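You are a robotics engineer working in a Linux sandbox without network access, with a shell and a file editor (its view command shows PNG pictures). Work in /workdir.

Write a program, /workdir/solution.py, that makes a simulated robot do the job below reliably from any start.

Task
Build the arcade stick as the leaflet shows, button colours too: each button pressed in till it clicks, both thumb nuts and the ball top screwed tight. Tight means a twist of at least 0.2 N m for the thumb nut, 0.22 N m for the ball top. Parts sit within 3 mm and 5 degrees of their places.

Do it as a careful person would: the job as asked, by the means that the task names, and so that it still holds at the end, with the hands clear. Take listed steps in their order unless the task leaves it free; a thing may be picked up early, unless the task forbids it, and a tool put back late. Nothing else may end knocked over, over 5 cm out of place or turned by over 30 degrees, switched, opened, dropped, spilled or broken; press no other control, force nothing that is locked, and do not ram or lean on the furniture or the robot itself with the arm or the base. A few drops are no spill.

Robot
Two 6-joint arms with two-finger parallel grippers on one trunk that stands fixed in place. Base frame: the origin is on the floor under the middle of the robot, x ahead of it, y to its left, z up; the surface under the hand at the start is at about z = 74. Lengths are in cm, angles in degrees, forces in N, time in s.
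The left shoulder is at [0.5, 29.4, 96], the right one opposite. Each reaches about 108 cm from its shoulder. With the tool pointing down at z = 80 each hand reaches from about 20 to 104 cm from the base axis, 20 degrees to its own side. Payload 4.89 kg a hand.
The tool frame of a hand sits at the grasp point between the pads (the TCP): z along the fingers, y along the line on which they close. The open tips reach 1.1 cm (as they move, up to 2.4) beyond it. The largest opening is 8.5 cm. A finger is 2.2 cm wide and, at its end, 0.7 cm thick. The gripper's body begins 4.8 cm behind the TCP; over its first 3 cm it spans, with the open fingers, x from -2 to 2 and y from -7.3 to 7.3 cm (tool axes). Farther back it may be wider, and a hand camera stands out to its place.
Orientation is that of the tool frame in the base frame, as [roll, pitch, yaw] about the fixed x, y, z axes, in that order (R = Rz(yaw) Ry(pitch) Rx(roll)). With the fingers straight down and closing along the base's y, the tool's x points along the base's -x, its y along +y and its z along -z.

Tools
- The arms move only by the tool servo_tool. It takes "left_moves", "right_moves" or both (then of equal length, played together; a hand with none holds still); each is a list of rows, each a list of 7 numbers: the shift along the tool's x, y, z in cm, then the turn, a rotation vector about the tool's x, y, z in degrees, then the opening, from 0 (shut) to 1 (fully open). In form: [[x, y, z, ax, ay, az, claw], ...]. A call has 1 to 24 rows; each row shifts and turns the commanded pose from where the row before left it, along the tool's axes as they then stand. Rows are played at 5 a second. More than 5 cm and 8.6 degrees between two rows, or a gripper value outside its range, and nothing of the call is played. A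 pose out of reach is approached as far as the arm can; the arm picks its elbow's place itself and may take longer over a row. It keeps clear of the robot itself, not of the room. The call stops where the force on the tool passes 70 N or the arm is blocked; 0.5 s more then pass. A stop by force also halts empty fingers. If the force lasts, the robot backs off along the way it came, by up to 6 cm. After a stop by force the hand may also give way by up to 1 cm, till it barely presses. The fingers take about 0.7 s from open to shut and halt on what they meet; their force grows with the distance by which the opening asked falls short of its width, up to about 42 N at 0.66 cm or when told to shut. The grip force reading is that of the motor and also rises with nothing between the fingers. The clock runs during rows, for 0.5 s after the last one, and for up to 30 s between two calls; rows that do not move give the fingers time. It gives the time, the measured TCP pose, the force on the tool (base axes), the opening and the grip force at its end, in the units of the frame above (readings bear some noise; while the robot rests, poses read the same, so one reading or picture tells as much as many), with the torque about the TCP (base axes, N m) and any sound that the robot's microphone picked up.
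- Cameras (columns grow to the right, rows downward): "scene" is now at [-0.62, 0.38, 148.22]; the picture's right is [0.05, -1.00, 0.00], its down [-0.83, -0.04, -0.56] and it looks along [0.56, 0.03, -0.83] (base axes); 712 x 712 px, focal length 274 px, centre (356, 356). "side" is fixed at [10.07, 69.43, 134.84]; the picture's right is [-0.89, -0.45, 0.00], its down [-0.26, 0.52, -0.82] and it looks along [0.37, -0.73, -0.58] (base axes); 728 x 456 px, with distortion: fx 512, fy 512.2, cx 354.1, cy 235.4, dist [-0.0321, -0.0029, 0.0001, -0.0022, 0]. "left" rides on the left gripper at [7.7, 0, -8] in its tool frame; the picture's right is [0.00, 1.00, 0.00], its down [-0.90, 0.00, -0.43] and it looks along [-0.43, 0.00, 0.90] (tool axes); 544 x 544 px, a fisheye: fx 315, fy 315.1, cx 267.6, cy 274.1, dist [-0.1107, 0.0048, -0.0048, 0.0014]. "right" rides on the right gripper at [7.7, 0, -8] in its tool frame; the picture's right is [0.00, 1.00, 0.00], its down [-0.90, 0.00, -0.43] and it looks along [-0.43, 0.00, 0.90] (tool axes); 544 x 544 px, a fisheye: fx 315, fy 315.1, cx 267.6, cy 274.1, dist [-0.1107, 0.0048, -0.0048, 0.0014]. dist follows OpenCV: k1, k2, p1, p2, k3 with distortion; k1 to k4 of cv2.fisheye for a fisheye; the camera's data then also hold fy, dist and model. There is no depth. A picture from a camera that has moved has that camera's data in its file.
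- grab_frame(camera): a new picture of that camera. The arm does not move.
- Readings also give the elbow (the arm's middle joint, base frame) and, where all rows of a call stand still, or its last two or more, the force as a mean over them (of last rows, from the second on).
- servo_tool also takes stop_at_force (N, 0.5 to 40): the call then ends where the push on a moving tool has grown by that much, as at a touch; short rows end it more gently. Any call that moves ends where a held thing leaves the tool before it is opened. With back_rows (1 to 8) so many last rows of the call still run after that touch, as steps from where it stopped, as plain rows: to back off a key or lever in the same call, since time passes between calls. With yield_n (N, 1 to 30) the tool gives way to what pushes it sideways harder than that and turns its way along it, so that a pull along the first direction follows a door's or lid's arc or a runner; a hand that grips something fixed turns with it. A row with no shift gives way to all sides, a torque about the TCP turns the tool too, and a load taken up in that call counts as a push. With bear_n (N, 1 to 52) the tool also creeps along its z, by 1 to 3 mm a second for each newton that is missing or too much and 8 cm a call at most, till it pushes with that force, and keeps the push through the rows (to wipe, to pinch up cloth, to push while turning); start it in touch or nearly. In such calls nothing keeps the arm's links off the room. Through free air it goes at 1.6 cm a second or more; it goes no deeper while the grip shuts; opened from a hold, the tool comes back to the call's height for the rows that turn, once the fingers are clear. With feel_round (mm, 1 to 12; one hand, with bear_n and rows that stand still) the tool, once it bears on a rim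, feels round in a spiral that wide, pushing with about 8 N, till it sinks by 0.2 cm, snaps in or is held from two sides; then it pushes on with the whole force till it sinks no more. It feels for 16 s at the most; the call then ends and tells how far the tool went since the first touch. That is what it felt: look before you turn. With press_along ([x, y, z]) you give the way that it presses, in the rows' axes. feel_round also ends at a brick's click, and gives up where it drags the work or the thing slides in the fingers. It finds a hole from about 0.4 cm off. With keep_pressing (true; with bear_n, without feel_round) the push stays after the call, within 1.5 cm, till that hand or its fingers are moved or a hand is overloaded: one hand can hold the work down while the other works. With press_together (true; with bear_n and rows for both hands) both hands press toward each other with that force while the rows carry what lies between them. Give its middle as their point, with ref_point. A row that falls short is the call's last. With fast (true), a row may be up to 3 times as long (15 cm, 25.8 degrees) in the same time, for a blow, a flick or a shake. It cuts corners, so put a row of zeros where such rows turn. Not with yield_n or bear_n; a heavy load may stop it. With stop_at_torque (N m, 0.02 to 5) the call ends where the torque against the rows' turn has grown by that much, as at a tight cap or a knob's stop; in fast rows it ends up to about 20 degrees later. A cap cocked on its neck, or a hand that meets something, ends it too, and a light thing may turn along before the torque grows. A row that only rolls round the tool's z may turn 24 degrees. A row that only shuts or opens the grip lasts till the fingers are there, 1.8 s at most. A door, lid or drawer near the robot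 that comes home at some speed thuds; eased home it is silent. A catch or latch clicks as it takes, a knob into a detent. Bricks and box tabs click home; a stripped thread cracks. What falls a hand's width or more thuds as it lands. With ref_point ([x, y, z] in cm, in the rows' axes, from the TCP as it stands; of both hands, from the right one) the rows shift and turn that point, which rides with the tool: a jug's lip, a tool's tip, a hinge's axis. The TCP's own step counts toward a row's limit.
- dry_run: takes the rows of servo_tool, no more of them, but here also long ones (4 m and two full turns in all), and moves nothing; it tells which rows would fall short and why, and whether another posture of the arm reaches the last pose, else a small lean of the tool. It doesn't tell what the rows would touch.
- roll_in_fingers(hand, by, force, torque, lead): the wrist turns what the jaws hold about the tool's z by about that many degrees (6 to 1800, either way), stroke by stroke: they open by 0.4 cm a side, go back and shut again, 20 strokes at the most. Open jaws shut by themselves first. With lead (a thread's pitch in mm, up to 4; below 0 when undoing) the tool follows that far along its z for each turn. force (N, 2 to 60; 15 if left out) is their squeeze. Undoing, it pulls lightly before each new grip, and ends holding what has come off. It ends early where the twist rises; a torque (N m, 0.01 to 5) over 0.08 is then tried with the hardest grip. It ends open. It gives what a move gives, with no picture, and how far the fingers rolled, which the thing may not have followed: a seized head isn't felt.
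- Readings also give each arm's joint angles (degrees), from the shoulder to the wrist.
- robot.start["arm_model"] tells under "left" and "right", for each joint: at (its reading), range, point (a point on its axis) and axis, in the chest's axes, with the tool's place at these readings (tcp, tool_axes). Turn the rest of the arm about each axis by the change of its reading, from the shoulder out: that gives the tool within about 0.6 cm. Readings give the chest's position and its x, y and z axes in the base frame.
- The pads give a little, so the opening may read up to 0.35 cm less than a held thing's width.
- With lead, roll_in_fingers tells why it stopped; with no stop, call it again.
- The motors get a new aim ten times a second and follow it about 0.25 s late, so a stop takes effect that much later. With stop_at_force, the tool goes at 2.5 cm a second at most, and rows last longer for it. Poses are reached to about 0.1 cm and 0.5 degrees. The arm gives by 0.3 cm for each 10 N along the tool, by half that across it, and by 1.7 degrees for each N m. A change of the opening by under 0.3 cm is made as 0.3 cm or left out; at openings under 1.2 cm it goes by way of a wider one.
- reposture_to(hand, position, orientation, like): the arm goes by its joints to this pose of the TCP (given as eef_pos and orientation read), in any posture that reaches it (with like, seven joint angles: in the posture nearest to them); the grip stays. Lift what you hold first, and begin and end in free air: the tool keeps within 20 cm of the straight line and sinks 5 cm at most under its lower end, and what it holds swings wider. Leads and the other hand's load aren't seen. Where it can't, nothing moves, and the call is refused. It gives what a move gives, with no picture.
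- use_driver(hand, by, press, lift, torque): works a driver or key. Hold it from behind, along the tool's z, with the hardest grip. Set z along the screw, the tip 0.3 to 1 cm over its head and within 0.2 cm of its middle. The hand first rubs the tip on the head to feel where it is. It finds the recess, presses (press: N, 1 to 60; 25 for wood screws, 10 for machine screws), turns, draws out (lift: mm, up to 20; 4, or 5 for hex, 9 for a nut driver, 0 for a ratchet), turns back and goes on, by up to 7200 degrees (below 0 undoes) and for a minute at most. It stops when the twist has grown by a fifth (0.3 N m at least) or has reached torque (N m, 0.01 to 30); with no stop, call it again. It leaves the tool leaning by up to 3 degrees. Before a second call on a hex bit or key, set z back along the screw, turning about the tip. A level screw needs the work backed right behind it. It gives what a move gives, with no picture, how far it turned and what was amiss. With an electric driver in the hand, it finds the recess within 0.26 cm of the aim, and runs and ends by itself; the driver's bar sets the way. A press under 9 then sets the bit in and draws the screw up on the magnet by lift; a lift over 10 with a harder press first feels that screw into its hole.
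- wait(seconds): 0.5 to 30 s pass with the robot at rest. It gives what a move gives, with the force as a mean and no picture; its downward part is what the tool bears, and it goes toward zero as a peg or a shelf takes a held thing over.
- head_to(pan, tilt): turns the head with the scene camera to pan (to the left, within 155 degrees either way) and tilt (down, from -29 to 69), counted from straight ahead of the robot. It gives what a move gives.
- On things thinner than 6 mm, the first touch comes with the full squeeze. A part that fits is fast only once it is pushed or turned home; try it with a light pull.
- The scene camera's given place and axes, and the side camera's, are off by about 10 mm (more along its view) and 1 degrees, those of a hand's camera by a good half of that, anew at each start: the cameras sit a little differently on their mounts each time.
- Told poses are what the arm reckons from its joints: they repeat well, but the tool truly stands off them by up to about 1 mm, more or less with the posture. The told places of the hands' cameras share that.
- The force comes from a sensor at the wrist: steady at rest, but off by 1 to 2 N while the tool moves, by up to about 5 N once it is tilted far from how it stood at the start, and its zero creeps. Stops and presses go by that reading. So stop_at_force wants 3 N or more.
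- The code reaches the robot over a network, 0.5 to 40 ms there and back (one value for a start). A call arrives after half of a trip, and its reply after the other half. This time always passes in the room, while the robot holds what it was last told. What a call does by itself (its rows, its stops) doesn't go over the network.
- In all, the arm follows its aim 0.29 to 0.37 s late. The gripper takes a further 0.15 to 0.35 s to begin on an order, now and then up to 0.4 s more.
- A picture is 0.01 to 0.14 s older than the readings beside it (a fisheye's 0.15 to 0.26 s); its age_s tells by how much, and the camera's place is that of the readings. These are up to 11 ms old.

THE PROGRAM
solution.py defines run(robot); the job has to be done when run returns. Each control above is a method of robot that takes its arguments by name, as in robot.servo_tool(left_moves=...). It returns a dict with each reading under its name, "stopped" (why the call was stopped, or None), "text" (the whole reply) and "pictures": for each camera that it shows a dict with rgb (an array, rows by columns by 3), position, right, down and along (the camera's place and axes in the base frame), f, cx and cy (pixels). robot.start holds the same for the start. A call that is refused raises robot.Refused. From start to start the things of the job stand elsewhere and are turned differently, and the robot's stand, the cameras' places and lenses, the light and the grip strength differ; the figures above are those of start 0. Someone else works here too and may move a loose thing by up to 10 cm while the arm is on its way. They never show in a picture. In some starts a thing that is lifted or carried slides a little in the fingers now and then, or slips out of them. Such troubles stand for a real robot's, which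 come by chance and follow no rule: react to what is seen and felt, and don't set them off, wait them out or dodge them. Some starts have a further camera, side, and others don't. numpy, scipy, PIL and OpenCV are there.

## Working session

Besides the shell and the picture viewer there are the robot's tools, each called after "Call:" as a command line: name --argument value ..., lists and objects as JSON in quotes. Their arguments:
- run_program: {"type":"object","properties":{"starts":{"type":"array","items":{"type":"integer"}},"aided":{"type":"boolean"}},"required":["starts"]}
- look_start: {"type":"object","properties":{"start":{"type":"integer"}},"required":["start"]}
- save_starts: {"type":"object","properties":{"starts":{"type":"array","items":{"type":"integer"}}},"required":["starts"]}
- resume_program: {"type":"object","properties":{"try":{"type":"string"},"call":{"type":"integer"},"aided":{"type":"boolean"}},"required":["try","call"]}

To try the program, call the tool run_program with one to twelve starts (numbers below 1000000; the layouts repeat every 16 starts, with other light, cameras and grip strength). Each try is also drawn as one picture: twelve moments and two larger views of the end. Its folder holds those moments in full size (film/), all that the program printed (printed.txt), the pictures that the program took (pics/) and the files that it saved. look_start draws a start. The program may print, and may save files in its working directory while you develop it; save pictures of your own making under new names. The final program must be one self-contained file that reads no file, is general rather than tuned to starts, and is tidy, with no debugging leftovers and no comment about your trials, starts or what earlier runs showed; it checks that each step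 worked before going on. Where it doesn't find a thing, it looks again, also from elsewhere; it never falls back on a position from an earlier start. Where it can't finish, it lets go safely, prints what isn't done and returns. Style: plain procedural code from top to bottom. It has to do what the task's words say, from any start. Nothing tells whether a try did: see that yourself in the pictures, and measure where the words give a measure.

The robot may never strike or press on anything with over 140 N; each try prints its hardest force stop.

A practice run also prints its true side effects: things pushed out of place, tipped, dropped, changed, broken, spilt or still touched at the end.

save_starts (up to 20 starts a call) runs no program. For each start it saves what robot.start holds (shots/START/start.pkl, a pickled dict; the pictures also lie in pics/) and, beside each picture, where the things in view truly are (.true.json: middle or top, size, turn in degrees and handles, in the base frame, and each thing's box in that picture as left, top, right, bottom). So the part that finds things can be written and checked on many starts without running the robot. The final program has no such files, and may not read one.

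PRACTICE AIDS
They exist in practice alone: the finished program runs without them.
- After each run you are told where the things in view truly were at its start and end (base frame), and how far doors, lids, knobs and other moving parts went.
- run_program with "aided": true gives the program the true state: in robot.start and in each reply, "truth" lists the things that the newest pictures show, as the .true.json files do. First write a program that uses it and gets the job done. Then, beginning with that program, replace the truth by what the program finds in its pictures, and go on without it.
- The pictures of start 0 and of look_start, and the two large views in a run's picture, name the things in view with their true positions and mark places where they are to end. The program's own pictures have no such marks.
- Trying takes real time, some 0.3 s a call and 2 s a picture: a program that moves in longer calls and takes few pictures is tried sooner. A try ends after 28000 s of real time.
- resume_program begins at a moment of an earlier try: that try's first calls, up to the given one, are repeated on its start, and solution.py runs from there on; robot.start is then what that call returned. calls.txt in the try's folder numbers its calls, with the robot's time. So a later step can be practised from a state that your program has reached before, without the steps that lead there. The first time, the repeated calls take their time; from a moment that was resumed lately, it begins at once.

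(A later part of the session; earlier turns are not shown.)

```bash
cd /workdir; ls; wc -l src/*; grep -H leant runs/028_*/log.txt | head
```

```text
__pycache__
camlib.py
devlib.py
ds.py
ed.py
exp1.py
exp2.py
lg.sh
lib.py
lib0.py
mk.sh
ov.py
pics
py
runs
shots
sol_body.py
solution.py
src
src_bak16
src_bak18
src_bak19
start0
tmp
undef.py
  126 src/10_base.py
  184 src/20_motion.py
  212 src/30_camera.py
   90 src/35_flat.py
   47 src/40_blobs.py
  140 src/45_round.py
  254 src/50_bench.py
  232 src/60_handle.py
  288 src/70_steps.py
   49 src/90_run.py
   94 src/dev_hooks.py
 1716 total
```

```bash
cd /workdir; cat src/10_base.py src/20_motion.py
```

```text
"""Builds the arcade stick of the leaflet. Lengths are in cm, angles in degrees, forces in N."""
from itertools import product
from types import SimpleNamespace

import cv2
import numpy as np
from scipy.optimize import least_squares
from scipy.spatial.transform import Rotation

# ---------------------------------------------------------------- the robot

UP = np.array([0.0, 0.0, 1.0])
DOWN = np.diag([-1.0, 1.0, -1.0])             # tool frame with the fingers straight down
CAMERA_PLACE = np.array([7.7, 0.0, -8.0])     # hand camera, in the tool frame
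CAMERA_LOOK = np.array([-0.432, 0.0, 0.902])
FULL_GAP = 8.5
GIVE = np.array([0.015, 0.015, 0.04])         # how far the arm gives, per N
TWIST_GIVE = 1.7                              # and per N m
TABLE_HEIGHT = 74.0
HIGH = 30.0                                   # a TCP this far over the tray clears the leaflet too
CRUISE = 12.0                                 # one this far over it clears the kit

# ---------------------------------------------------------------- the kit
# Panel and case share one frame: x to the right, y to the back, z = 0 on the upper face or rim.

TRAY_THICKNESS = 0.6
TRAY_HANDLES = [(x, y) for x in (-38.8, 38.8) for y in np.arange(-10.4, -1.7, 0.7)]
PANEL_THICKNESS = 0.4
PANEL_ON_RAILS = 2.2                          # its upper face over the tray, as delivered
CASE_HEIGHT = 4.7
CASE_HALF = (12.5, 8.0)
LEVER_PLACE = (-7.5, -0.5)
BOARD_PLACE = (4.0, 0.0)
STUDS = [(-10.8, -6.3), (10.8, 6.3)]
PANEL_WEB = (0.1, -1.25)                      # solid panel near its middle
BUTTONS = [("white", (-3.0, 5.7)), ("black", (0.5, 5.7)), ("white", (4.0, 5.7)),
           ("blue", (-1.8, 0.0)), ("red", (2.0, 1.4)), ("yellow", (5.8, 1.4)), ("green", (9.6, 0.6)),
           ("blue", (-1.8, -3.9)), ("red", (2.0, -2.5)), ("yellow", (5.8, -2.5)), ("green", (9.6, -3.3))]
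BUTTON_TOP = 0.79
HOLE_RADIUS = {"white": 1.2, "black": 1.2, "blue": 1.5, "red": 1.5, "yellow": 1.5, "green": 1.5}


# ---------------------------------------------------------------- geometry

def rotation(vector):
    return Rotation.from_rotvec(vector, degrees=True).as_matrix()


def rotation_vector(matrix):
    return Rotation.from_matrix(matrix).as_rotvec(degrees=True)


def spin(yaw):
    return rotation([0, 0, yaw])


def unit(v):
    return v / (np.linalg.norm(v, axis=-1, keepdims=True) + 1e-12)


def wrap(angle, period=360):
    return (angle + period / 2) % period - period / 2


def heading(v):
    return np.degrees(np.arctan2(v[1], v[0]))


def angle_between(a, b):
    return np.degrees(np.arccos(np.clip(unit(a) @ unit(b), -1, 1)))


def swing(a, b):
    """The shortest rotation that takes direction a to direction b, as a rotation vector."""
    axis = np.cross(a, b)
    if np.linalg.norm(axis) < 1e-9:
        axis = np.cross(a, [0.6, 0.8, 0.0])
    return unit(axis) * angle_between(a, b)


def pose(pos, rot):
    return SimpleNamespace(pos=np.array(pos, float), rot=np.array(rot, float))


def point_of(frame, x, y, z=0.0):
    return frame.pos + frame.rot @ [x, y, z]


def seen_from(frame, points):
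    return (points - frame.pos) @ frame.rot


def level_distance(a, b):
    return np.linalg.norm(np.asarray(a)[..., :2] - np.asarray(b)[..., :2], axis=-1)


def tilt_of(frame):
    return angle_between(frame.rot[:, 2], UP)


def level_pose(frame, z):
    return pose([frame.pos[0], frame.pos[1], z], spin(heading(frame.rot[:, 0])))


def compose(a, b):
    return pose(a.pos + a.rot @ b.pos, a.rot @ b.rot)


def inverse(a):
    return pose(-a.rot.T @ a.pos, a.rot.T)


def nudged(frame, change):
    return pose(frame.pos + change[:3], rotation(change[3:]) @ frame.rot)


def tool_rotation(yaw, pitch=0.0):
    """Fingers down at this yaw; a positive pitch swings the hand's camera side upward."""
    return spin(yaw) @ rotation([0, pitch, 0]) @ DOWN


def tip_reach(gap):
    """How far the finger tips stand beyond the TCP."""
    return float(np.interp(gap, [1.7, 3.45, 5.13, 6.84, 8.5], [2.42, 2.33, 2.08, 1.7, 1.1]))


# ---------------------------------------------------------------- moving an arm

def require(condition, trouble):
    """Ends the present try at a step if something is amiss."""
    if not condition:
        raise RuntimeError(trouble)


def new_arm(robot, side):
    """aim is the commanded pose, held the part in the fingers, hint where the present step's part was left
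    or lost, mount the error of the camera's told place, and popped whether a button was heard to come loose."""
    joint = robot.start["arm_model"][side]["point"][0]
    arm = SimpleNamespace(robot=robot, side=side, base=np.array(joint[:2]), reply=robot.start,
                          claw=1.0, held=None, hint=None, popped=False, mount=np.zeros(6),
                          tray=TABLE_HEIGHT + TRAY_THICKNESS)
    arm.aim = tool_pose(arm)
    return arm


def reading(arm, name):
    return arm.reply[f"{arm.side}_{name}"]


def tool_pose(arm):
    rot = Rotation.from_euler("xyz", reading(arm, "orientation"), degrees=True).as_matrix()
    return pose(reading(arm, "eef_pos"), rot)


def natural_yaw(arm, pos):
    """The yaw at which the last joint is in the middle of its range."""
    away = pos[:2] - arm.base
    offset = np.degrees(np.arcsin(min(1.0, 13.3 / np.linalg.norm(away))))
    return heading(away) + (offset if arm.side == "left" else -offset)


def yaw_and_lean(arm, tool):
    lean = swing(-UP, tool.rot[:, 2])
    yaw = heading(-(rotation(-lean) @ tool.rot)[:, 0])
    middle = natural_yaw(arm, tool.pos)
    return middle + wrap(yaw - middle), lean


def path(arm, start, end, step=4.8, turn_step=8.4):
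    """Poses along a straight way, a row apart; the wrist turns the way that keeps it in range."""
    (yaw0, lean0), (yaw1, lean1) = yaw_and_lean(arm, start), yaw_and_lean(arm, end)
    turn = abs(yaw1 - yaw0) + np.linalg.norm(lean1 - lean0)
    count = max(1, int(np.ceil(max(np.linalg.norm(end.pos - start.pos) / step, turn / turn_step))))
    return [pose(start.pos + s * (end.pos - start.pos),
                 rotation(lean0 + s * (lean1 - lean0)) @ tool_rotation(yaw0 + s * (yaw1 - yaw0)))
            for s in np.arange(1, count + 1) / count]


def rows_for(start, poses, claw):
    rows = []
    for target in poses:
        step = compose(inverse(start), target)
        rows.append([*step.pos.tolist(), *rotation_vector(step.rot).tolist(), float(claw)])
        start = target
    return rows


def reaches(arm, *corners):
    """Whether the arm can go through these poses, one after the other."""
    poses = [arm.aim]
    for corner in corners:
        poses += path(arm, poses[-1], corner, 30, 60)
    rows = rows_for(arm.aim, poses[1:], arm.claw)
    return "every row is in reach" in arm.robot.dry_run(**{f"{arm.side}_moves": rows})["text"]


def play(arm, poses, **options):
    """Leads the tool through the poses. Returns False if it was stopped on the way."""
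    for first in range(0, len(poses), 24):
        part = poses[first:first + 24]
        rows = rows_for(arm.aim, part, arm.claw)
        arm.reply = arm.robot.servo_tool(**{f"{arm.side}_moves": rows}, **options)
        arm.popped |= "pop" in arm.reply["text"].partition("heard")[2].split("\n")[0]
        if arm.reply["stopped"]:
            now = tool_pose(arm)
            nearest = min([arm.aim] + part, key=lambda p: np.linalg.norm(rotation_vector(p.rot.T @ now.rot)))
            arm.aim = pose(now.pos, nearest.rot)
            return False
        arm.aim = part[-1]
    return True


def move(arm, *targets, gap=None, step=4.8):
    """Moves through free air and comes to rest; the last bit is slow, which makes it exact."""
    if gap is not None:
        arm.claw = gap / FULL_GAP
    for corners in (targets, targets[-1:]):
        poses, start = [], arm.aim
        for corner in corners:
            *way, end = path(arm, start, corner, step)
            back = (way[-1] if way else start).pos - end.pos
            if np.linalg.norm(back) > 0.6:
                way.append(pose(end.pos + 0.3 * unit(back), end.rot))
            poses += way + [end]
            start = end
        arrived = play(arm, poses + [end])
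        now = tool_pose(arm)
        drift = rotation_vector(now.rot @ arm.aim.rot.T)
        arm.aim = pose(now.pos, rotation(drift * (0.4 if np.linalg.norm(drift) < 1 else 1)) @ arm.aim.rot)
        check_grip(arm)
        require(arrived, "the hand was stopped on its way")
        if np.linalg.norm(now.pos - end.pos) < 0.3 and np.linalg.norm(drift) < 1:
            return
    require(np.linalg.norm(now.pos - end.pos) < 0.6 and np.linalg.norm(drift) < 2, "the hand did not get to its place")


def note_let_go(arm):
    if arm.held:
        arm.hint, arm.held = compose(tool_pose(arm), arm.held).pos, None


def check_grip(arm):
    held = arm.held
    if held and reading(arm, "finger_gap") < held.width - 0.5:
        note_let_go(arm)
        require(False, f"the {held.shape.name} slipped out of the fingers")


def at_height(tool, z):
    return pose([tool.pos[0], tool.pos[1], z], tool.rot)


def travel(arm, target, height, **options):
    """Goes up to this height at least, across, and down to the target."""
    height = max(height, target.pos[2])
    corners = [at_height(arm.aim, height)] if arm.aim.pos[2] < height - 0.3 else []
    corners += [at_height(target, height)] if target.pos[2] < height - 0.3 else []
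    move(arm, *corners, target, **options)


def feel_down(arm, z, force=4, step=0.25):
    """Goes slowly down to z or to a touch, and returns the height of the TCP."""
    play(arm, path(arm, arm.aim, at_height(arm.aim, z), step), stop_at_force=force)
    check_grip(arm)
    return tool_pose(arm).pos[2]


def press(arm, force, rows=3, **options):
    """Pushes down with this force and returns the height of the TCP."""
    play(arm, [arm.aim] * rows, bear_n=force, press_along=(-UP @ arm.aim.rot).tolist(), **options)
    now = tool_pose(arm)
    arm.aim = pose(now.pos - GIVE * np.abs(reading(arm, "contact_force")) * UP, arm.aim.rot)
    check_grip(arm)
    return now.pos[2]


def push(arm, force, low):
    """Presses for as long as the TCP sinks and is above low. Returns its height."""
    height = np.inf
    for _ in range(6):
        before, height = height, press(arm, force)
        if not low < height < before - 0.1:
            break
    return height


def relax(arm):
    """Takes back the load with which the hand bears on something, be it a push or a twist."""
    for _ in range(2):
        now = tool_pose(arm)
        load = np.r_[GIVE * reading(arm, "contact_force"), TWIST_GIVE * np.array(reading(arm, "torque"))]
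        arm.aim = nudged(now, -load)
        play(arm, [now, now])


def set_gap(arm, gap):
    arm.claw = gap / FULL_GAP
    play(arm, [arm.aim])
    return reading(arm, "finger_gap")


def touch_height(arm, spot, margin):
    """Feels with the shut finger tips how high the surface near this spot is."""
    tool = pose(spot + tip_reach(0) * UP, arm.aim.rot)
    move(arm, at_height(tool, max(arm.aim.pos[2], tool.pos[2] + margin)), gap=0)
    set_gap(arm, 0)
    move(arm, at_height(tool, tool.pos[2] + margin))
    return feel_down(arm, tool.pos[2] - min(margin, 1.2), 3, 0.2) - tip_reach(0)
```

```bash
cd /workdir; cat src/60_handle.py src/45_round.py
```

```text
# ---------------------------------------------------------------- taking, carrying, putting down

LEAN_DOWN, LEAN_UP = -30, 60                  # the pitches between which the hand clears the tray


def grip_option(tool, width, cost=0.0, end=None):
    """A way to take a part. end is the tool's pitch for setting it down, if that is to follow."""
    return SimpleNamespace(pos=tool.pos, rot=tool.rot, width=width, cost=cost, end=end)


def approach(arm, tool):
    return at_height(tool, max(arm.tray + CRUISE - 1, tool.pos[2] + 5))


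def choose_grip(arm, bench, options):
    """The grip and the opening that keep the hand clearest of everything else."""
    points = obstacles(arm, bench)

    def merit(choice):
        tool, gap = choice
        turn = abs(yaw_and_lean(arm, tool)[0] - natural_yaw(arm, tool.pos))
        clear = room(points, tool, gap)
        return min(clear, 0.7) - 1.5 * (clear < 0.05) - 3 * (turn > 160) - turn / 600 - tool.cost + 0.4 * (gap - tool.width)

    choices = [(tool, tool.width + extra) for tool in options if off_the_wall(bench, tool) for extra in (1.4, 0.7)]
    for tool, gap in sorted(choices, key=merit, reverse=True):
        if reaches(arm, approach(arm, tool), tool):
            return tool, gap
    require(False, "the part is out of reach")


def grasp(arm, bench, shape, part, tool, gap, hang):
    """Lowers the open fingers round the part and shuts them. hang is how far the part or the
    fingers reach below the TCP."""
    arm.hint = part.pos
    travel(arm, approach(arm, tool), arm.tray + CRUISE - 1, gap=gap)
    if feel_down(arm, tool.pos[2], 5, 0.5) > tool.pos[2] + 0.35:
        tips = [point_of(tool_pose(arm), x, side * (gap / 2 + 0.4), tip_reach(gap)) for x in (-1, 0, 1) for side in (-1, 1)]
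        bench.snags = np.vstack([bench.snags, tips])
        require(False, f"a finger met something beside the {shape.name}")
    shut = set_gap(arm, 0)
    require(abs(shut - tool.width) < 0.4, f"the fingers did not shut on the {shape.name}")
    bench.snags = np.empty((0, 3))
    grip = compose(inverse(tool_pose(arm)), part)
    arm.held = SimpleNamespace(pos=grip.pos, rot=grip.rot, shape=shape, width=shut, gap=gap, hang=hang,
                               pitch=tool.end, home=arm.aim)
    away = min((part.pos - point_of(bench.case, *handle) for handle in TRAY_HANDLES), key=np.linalg.norm) * [1, 1, 0]
    if np.linalg.norm(away) < tool.width / 2 + 1.2 and shape is not PANEL:
        move(arm, pose(arm.aim.pos + 0.2 * UP + 0.8 * unit(away), arm.aim.rot))


def carry(arm, bench, target):
    """Takes the held part to a tool pose, just over whatever is on the way. The hand leans only once it is there."""
    points, way = obstacles(arm, bench), np.linspace(arm.aim.pos, target.pos, 25)
    spread = 14 if arm.held.shape is PANEL else 5.5
    below = points[(level_distance(points[:, None], way).min(1) < spread) & (points[:, 2] < arm.tray + 9.5)]
    height = max(target.pos[2], below[:, 2].max(initial=arm.tray + 2) + 1.5 + arm.held.hang)
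    yaw, lean = yaw_and_lean(arm, target)
    if np.linalg.norm(lean) > 25:
        travel(arm, pose([*target.pos[:2], height], tool_rotation(yaw)), height, step=3.0)
    travel(arm, target, height, step=3.0)


def release(arm, gap):
    """Opens the fingers and lifts the hand straight off."""
    note_let_go(arm)
    set_gap(arm, gap)
    move(arm, at_height(arm.aim, max(arm.tray + CRUISE, arm.aim.pos[2] + 4)))


def put_down(arm, bench):
    """Sets the held part down at its home."""
    home = arm.held.home
    carry(arm, bench, at_height(home, home.pos[2] + 1.5))
    feel_down(arm, home.pos[2] - 0.9, 3, 0.2)
    release(arm, arm.held.gap)


def round_grip(part, rot, depth, floor, cost, end):
    """The grip with the finger tips this far beyond the part's middle, but over the floor."""
    tip = tip_reach(2 * part.shape.radius)
    tool = pose(part.pos - (tip - depth) * rot[:, 2], rot)
    corners = [point_of(tool, x, y * (part.shape.radius + 1.3), tip) for x in (-1.12, 1.12) for y in (-1, 1)]
    lift = max(0, floor - min(corner[2] for corner in corners))
    return grip_option(at_height(tool, tool.pos[2] + lift), 2 * part.shape.radius, cost + lift, end)


def work_spot(arm, bench, pitches=(0, LEAN_DOWN, LEAN_UP)):
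    """A free place on the tray before the case, where the hand can lean along its front, and the hand's yaw
    there. Leaning far, the right hand then points to its own side; the other way round its forearm hangs low."""
    points, yaw, choices = obstacles(arm, bench), facing(bench) + 90, []
    for x, y in product(range(10, -16, -2), (-16, -17.5, -14.5, -13)):
        spot = point_of(bench.case, x, y, -CASE_HEIGHT)
        rots = [tool_rotation(yaw, pitch) for pitch in pitches]
        tools = [pose(spot + 1.4 * UP - 2 * rot[:, 2], rot) for rot in rots]
        clear = min([1.2, level_distance(points, spot).min() - 3] + [room(points, tool, 4.8) for tool in tools])
        choices.append((clear, spot, tools))
    for _, spot, tools in sorted(choices, key=lambda choice: -choice[0]):
        if reaches(arm, *[at_height(tool, arm.tray + CRUISE + 1) for tool in tools], tools[-1]):
            return spot, yaw
    require(False, "there is no place to set a part down")


def resting_pose(held, rot, spot):
    """The tool pose, turned as rot, in which the held round part rests at the spot."""
    middle = spot + resting_height(held.shape, (rot @ held.rot)[:, 2]) * UP
    return pose(middle - rot @ held.pos, rot)


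def set_home_upright(arm, bench):
    """Makes the work spot the place where the held round part is to be set down, upright."""
    spot, yaw = work_spot(arm, bench)
    lean = swing((tool_rotation(yaw) @ arm.held.rot)[:, 2], UP)
    arm.held.home = resting_pose(arm.held, rotation(unit(lean) * min(np.linalg.norm(lean), 35)) @ tool_rotation(yaw), spot)


def stand_up(arm, bench, part):
    """Takes a part that is tilted, lying or hard to reach to the work spot and turns it toward upright
    on the way. Where the hand has no room to lean, the part is only laid there, ready for the next turn."""
    axis, tilt = part.rot[:, 2], tilt_of(part)
    floor = max(part.ground, arm.tray if tilt < 55 else 0) + 0.12
    options = []
    if tilt < 24:
        for yaw, pitch in product(range(0, 360, 15), (0, 18)):
            rot = rotation(swing(UP, axis)) @ tool_rotation(yaw, pitch)
            options.append(round_grip(part, rot, max(part.shape.depth, 0.2), floor, pitch / 40, pitch))
    else:
        turn = min(90, tilt if tilt < 105 else tilt - 90)
        shallow = max(floor, point_of(part, 0, 0, part.shape.waist)[2] - 0.35)
        for side, (lowest, cost) in product((1, -1), [(floor, 0.0), (shallow, 0.8)]):
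            yaw = heading(-side * axis)
            first = min(0, max(LEAN_DOWN, 50 - turn)) if side > 0 else 0
            if LEAN_DOWN <= first + side * turn <= LEAN_UP:
                depth = 0.45 if first + side * turn > 45 else 0.7
                options.append(round_grip(part, tool_rotation(yaw, first), depth, lowest, cost, first + side * turn))
            cost += 1.0 if tilt > 45 else 0.3
            options += [round_grip(part, tool_rotation(yaw, pitch), 0.7, lowest, cost + abs(pitch) / 40, pitch)
                        for pitch in (0, 18, -18)]
    tool, gap = choose_grip(arm, bench, options)
    grasp(arm, bench, part.shape, part, tool, gap, 4.3)
    spot, yaw = work_spot(arm, bench)
    if (tool_rotation(0, tool.end) @ arm.held.rot)[0, 2] > 0.3:     # lay its top toward the camera's side
        yaw -= 180
    arm.held.home = resting_pose(arm.held, tool_rotation(yaw, tool.end), spot)
    put_down(arm, bench)


def upright_grip(part, yaw):
    """A washer that is off its stand lies so low that only the corners of the finger tips hold it."""
    if part.shape is not WASHER or part.pos[2] > part.ground + 0.45:
        return round_grip(part, tool_rotation(yaw), part.shape.depth, part.ground + 0.12, 0, 0)
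    rot = tool_rotation(yaw, 20)
    return grip_option(pose(part.pos - rot @ [-1.05, 0, 2.25] - 0.35 * UP, rot), 2 * part.shape.radius - 0.1, 0, 20)


def fetch_round(arm, bench, shape, colour):
    """Finds the part, stands it up if need be, and takes it upright."""
    for _ in range(5):
        part = find_round(arm, bench, shape, colour)
        grip = pose(part.pos + UP, tool_rotation(natural_yaw(arm, part.pos)))
        if tilt_of(part) < 1 and reaches(arm, approach(arm, grip), grip):
            break
        stand_up(arm, bench, part)
    require(tilt_of(part) < 1, f"the {shape.name} would not stand up")
    tool, gap = choose_grip(arm, bench, [upright_grip(part, yaw) for yaw in range(0, 360, 10)])
    hang = max(tool.pos[2] - part.pos[2] + shape.half, tip_reach(2 * shape.radius))
    grasp(arm, bench, shape, part, tool, gap, hang)
    arm.held.pos[1] = 0
    if abs(part.ground - arm.tray) > 0.3:
        set_home_upright(arm, bench)


def flat_grips(shape, part):
    """The ways to take the lever unit or the board. By the ends of its long header, the board can
    only be set down elsewhere."""
    if shape is LEVER:
        grips = [((0, 0, -1.4), turn, 5.3, 0) for turn in (0, 90, 180, 270)]
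    else:
        grips = [((x, 0, 0), turn, 3.6, abs(x) / 8) for x in (0, -0.8, 0.8, -1.6, 1.6) for turn in (0, 180)]
        grips += [((0, y, 0.2), turn, 5.46, 1.0) for y in (-0.5, -1.4) for turn in (90, 270)]
    options = []
    for (tips, turn, width, cost), pitch in product(grips, (0, 15, -15)):
        rot = tool_rotation(turn, pitch)
        grip = pose(tips + abs(pitch) / 60 * UP - tip_reach(width) * rot[:, 2], rot)
        options.append(grip_option(compose(part, grip), width, cost + abs(pitch) / 5, pitch if cost >= 1 else None))
    return options


def fetch_flat(arm, bench, shape, near):
    """Finds the lever unit or the board, first near this place before the case, and takes it."""
    for _ in range(3):
        places = [point_of(bench.case, x, y) for x, y in [near] + LEFT_PLACES]
        part = (find_fallen(arm, bench, shape)
                or find_in_view(arm, shape, places, CRUISE + 1, facing(bench), lambda pos: over_case(bench, pos)))
        part = fit_flat(look_closely(arm, bench, part.pos), shape, part, [0.4, 0.4, 0.3, 3, 3, 3])
        require(part.support > shape.least - 0.1, f"the {shape.name} has been moved")
        bench.blobs = [blob for blob in bench.blobs if np.any(np.abs(seen_from(part, blob.pos)[:2]) > shape.size + 0.7)]
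        if tilt_of(part) < 3:
            part = level_pose(part, part.pos[2])
        tool, gap = choose_grip(arm, bench, flat_grips(shape, part))
        grasp(arm, bench, shape, part, tool, gap, tool.pos[2] - part.pos[2] + shape.height)
        if tool.end is None:
            return
        spot, yaw = work_spot(arm, bench, [tool.end])
        rot = tool_rotation(yaw, tool.end)
        arm.held.home = pose(spot + shape.height * UP - rot @ arm.held.pos, rot)
        put_down(arm, bench)
    require(False, f"the {shape.name} is hemmed in")


def held_over(arm, frame):
    """The tool pose that brings the held part into this pose."""
    return compose(frame, inverse(arm.held))


def insert(arm, goal, enough, force, spiral, touch=3):
    """Lowers the held part to the goal. If it stops above enough, the hand pushes, and then feels for
    the way in. Both are heights of the part. Returns the height that it reached."""
    drop = -(arm.aim.rot @ arm.held.pos)[2]
    height = feel_down(arm, goal + drop, touch, 0.2) - drop
    if height > enough:
        height = push(arm, force, enough + drop) - drop
    if height > enough:
        press(arm, force, feel_round=spiral)
        relax(arm)
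        height = push(arm, force, enough + drop) - drop
    require(height < enough, f"the {arm.held.shape.name} did not go in")
    if height < goal - 0.3:
        move(arm, at_height(arm.aim, goal + drop))
    return height


# ---------------------------------------------------------------- round parts
# A round part's frame lies in its middle, with z along its axis. Its profile lists (z, radius)
# from the bottom up; its rings are circles that show on it within its silhouette.
# A fit needs a support of least. depth is how far below its middle the finger tips go, stand the
# height of the stand that it comes on, and tilts are the poses that it is searched in.

def round_part(name, profile, rings, least, depth=0.0, stand=0.0, tilts=(0, 20, 40, 62, 83, 140, 180)):
    profile = np.array([(profile[0][0], 0), *profile, (profile[-1][0], 0)])
    radius = profile[:, 1].max()
    return SimpleNamespace(name=name, profile=profile, rings=rings, least=least, depth=depth, stand=stand, tilts=tilts,
                           radius=radius, half=-profile[0, 0], waist=profile[profile[:, 1] > radius - 0.03, 0].mean())


BIG_BUTTON = round_part("button", [(-1.4, 1.33), (-1.18, 1.46), (0.68, 1.46), (0.68, 1.7), (0.78, 1.68), (0.95, 1.4),
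                                   (0.95, 1.25), (1.27, 1.24), (1.42, 0.8)], [(1.27, 1.24)], 0.42, -0.1)
SMALL_BUTTON = round_part("small button", [(-1.3, 0.97), (-1.08, 1.15), (0.5, 1.15), (0.5, 1.38), (0.7, 1.36),
                                           (0.7, 0.96), (1.1, 0.94), (1.28, 0.68)], [(1.1, 0.94)], 0.3, -0.05)
NUT = round_part("thumb nut", [(-0.7, 0.6), (-0.4, 0.6), (-0.4, 1.28), (0.48, 1.28), (0.66, 1.19)],
                 [(0.66, 1.19), (0.66, 0.33), (-0.7, 0.33)], 0.58, 0.25)
SLEEVE = round_part("sleeve", [(-1.6, 0.65), (1.6, 0.65)], [(1.6, 0.5), (-1.6, 0.5)], 0.56, -0.3, tilts=(0, 75, 90))
WASHER = round_part("washer", [(-0.1, 1.9), (0.1, 1.9)], [(0.1, 0.71)], 0.6, 0.45, stand=1.0, tilts=(0, 20))
BALL = round_part("ball top", [(1.75 * np.sin(a), 1.75 * np.cos(a)) for a in np.linspace(-1.3, 1.5, 15)], [], 0.85, 0.8,
                  stand=0.3, tilts=(0,))
SHAFT = round_part("shaft", [(-1.85, 0.45), (0.8, 0.45), (0.8, 0.3), (1.85, 0.3)], [], 0.3)
SHAPES_IN = {"red": [BIG_BUTTON, BALL], "yellow": [BIG_BUTTON, NUT], "green": [BIG_BUTTON], "blue": [BIG_BUTTON],
             "white": [SMALL_BUTTON, NUT], "black": [SMALL_BUTTON, SLEEVE, WASHER]}


def round_edges(shape, floor=0.0):
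    """A function that gives the part's visible edges above the floor for a view and a pose."""
    heights, radii = shape.profile.T
    corners = [circle(0, 0, z, r, 0) for z, r in shape.profile[1:-1]]
    rings = [circle(0, 0, z, r, 0) for z, r in shape.rings]
    slopes = np.diff(shape.profile, axis=0)

    def edges_of(view, frame):
        eye, rows = (view.pos - frame.pos) @ frame.rot, list(rings)
        for i, edges in enumerate(corners):
            sight = eye - edges[:, :3]
            below, above = (dz * (sight * edges[:, 3:6]).sum(1) > dr * sight[:, 2] for dz, dr in slopes[i:i + 2])
            if tuple(shape.profile[i + 1]) not in shape.rings:
                rows.append(edges[below != above])
        for (z, r), (dz, dr) in zip(shape.profile, slopes):
            if dr == 0 and np.hypot(*eye[:2]) > 2 * r:
                for side in (1, -1):
                    outward = spin(heading(eye) + side * np.degrees(np.arccos(r / np.hypot(*eye[:2]))))[:, 0]
                    count = int(dz * np.hypot(*unit(eye)[:2]) / 0.2)
                    rows += [[*(r * outward + h * UP), *outward, *UP, 0] for h in np.linspace(z, z + dz, count + 2)[1:-1]]
        rows = np.vstack(rows)
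        sight = rows[:, None, :3] + unit(eye - rows[:, None, :3]) * np.geomspace(0.08, 4, 28)[:, None]
        inside = np.interp(sight[..., 2], heights, radii, 0, 0) - np.hypot(sight[..., 0], sight[..., 1])
        return rows[(inside < 0.02).all(1) & (rows[:, :3] @ frame.rot[2] + frame.pos[2] > floor)]

    return edges_of


def resting_height(shape, axis):
    """How high the part's middle is over its lowest point when its axis points this way."""
    return (shape.profile @ [-axis[2], np.hypot(*axis[:2])]).max()


def lowest_point(shape, frame):
    return frame.pos[2] - resting_height(shape, frame.rot[:, 2])


def fit_round(views, shape, near, ground, lifts, least_tilt):
    """The pose in which this part best explains the pictures, or None. It is near that place, its lowest
    point one of the lifts over the ground. It counts as upright unless a tilt over least_tilt is clearly better."""
    sunk = max(lifts) < 0
    edges_of, fields = round_edges(shape, ground if sunk else 0), [edge_field(view.rgb) for view in views]
    shifts = np.vstack([level_grid([0, 0, lift - lifts[0]], 1.3, 0.13).reshape(-1, 3) for lift in set(lifts)])
    guesses = []
    for tilt in shape.tilts:
        for azimuth in np.linspace(0, 360, 1 + int(20 * np.sin(np.radians(tilt))), endpoint=False):
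            rot = spin(azimuth) @ rotation([0, tilt, 0])
            frame, score = pose([near[0], near[1], ground + lifts[0] + resting_height(shape, rot[:, 2])], rot), 0
            for view, field in zip(views, fields):
                pixels, normals, seen = projected_edges(view, edges_of(view, frame), frame)
                moved = project(view, frame.pos + shifts) - project(view, frame.pos)
                at = np.clip(np.round(pixels[seen] + moved[:, None]).astype(int), 0, len(field) - 1)
                score = score + (field[at[..., 1], at[..., 0]] @ (normals[seen] @ [1, -1j]) ** 2).real - 0.2 * seen.sum()
            guesses.append((score.max(), pose(frame.pos + shifts[score.argmax()], rot)))
    upright = fit_edges(views, edges_of, guesses[0][1], [0.3, 0.3, 0.3, 0, 0, 0], (5, 4, 3, 3, 2, 2), 6)
    tilted = [fit_edges(views, edges_of, guess, [0.3, 0.3, 0.3, 10, 10, 10], (4, 3, 3, 2, 2), 6)
              for _, guess in sorted(guesses, key=lambda g: -g[0])[:4]]
    fits = [fit for fit in tilted if tilt_of(fit) > least_tilt and fit.support > max(shape.least, 0.55)]
    fits += [upright] if upright.support > shape.least + 0.15 * sunk else []
    fits = [fit for fit in fits if fit.count > 40 and lowest_point(shape, fit) > ground + min(lifts) - 0.5]
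    for fit in fits:
        fit.shape, fit.score = shape, fit.count * (2 - 1 / fit.support)
    return max(fits, key=lambda fit: fit.score + 45 * (fit is upright), default=None)


def colour_of(views, fit):
    """The colour that most of the part shows."""
    inner, outer = [], []
    for view in views:
        facing = rotation(swing(UP, view.pos - fit.pos))
        radius = 0.4 if fit.shape is SLEEVE else 0.8 * fit.shape.radius
        for found, radii in ((inner, np.linspace(0.5, 1, 4) * radius), (outer, [2.4, 2.8])):
            points = np.vstack([circle(0, 0, 0, r, 0)[:, :3] for r in radii]) @ facing.T + fit.pos
            found.append(sample(view.rgb, project(view, points)[None])[0])
    inner, outer = np.vstack(inner), np.vstack(outer)
    shares = {colour: np.mean(strength > 0.12 + 2 * least) for colour, (strength, least) in tints(inner).items()
              if colour in ("red", "yellow", "green", "blue")}
    if max(shares.values()) > 0.3:
        return max(shares, key=shares.get)
    return "white" if np.median(inner.max(1)) > 0.8 * np.median(outer.max(1)) else "black"


def recognise(views, near, ground, colour, on_panel):
    """Which of the parts that come in this colour rests near that place, and how, or None."""
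    fits = []
    for shape in SHAPES_IN[colour]:
        levels = [(0.0,) if on_panel else (0.0, -0.3, -TRAY_THICKNESS, shape.stand)]
        if on_panel and colour != "black":                      # an empty hole looks like a sunken black part
            levels += [(-1.0, -0.7, -1.3), (-1.8, -1.5, -2.1)]
        least_tilt = 55 if shape is SMALL_BUTTON and colour == "black" else 9
        fits += [fit_round(views, shape, near, ground, lifts, least_tilt) for lifts in levels]
    part = max(filter(None, fits), key=lambda fit: fit.score, default=None)
    if part:
        part.colour = colour_of(views, part)
        if part.shape is NUT and part.colour == "white":        # brass that glares
            part.colour = "yellow"
    return part


def hole_in_ball(view, ball):
    """The direction in which the ball's threaded hole faces, if the picture shows it."""
    flat = level_grid([0, 0, 0], 1, 0.04).reshape(-1, 3)
    flat = flat[np.linalg.norm(flat, axis=1) < 0.94]
    flat[:, 2] = np.sqrt(1 - (flat ** 2).sum(1))
    directions = flat @ rotation(swing(UP, view.pos - ball.pos)).T
    red = sample(view.rgb[..., 0], project(view, ball.pos + 1.7 * directions)[None])[0] + 10.0
    apart = np.degrees(np.arccos(np.clip(directions @ directions.T, -1, 1)))
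    spot, ring = apart < 8, (apart > 16) & (apart < 26)
    darkness = (ring @ red / ring.sum(1)) / (spot @ red / spot.sum(1))
    return directions[darkness.argmax()] if darkness.max() > 1.9 else None
```

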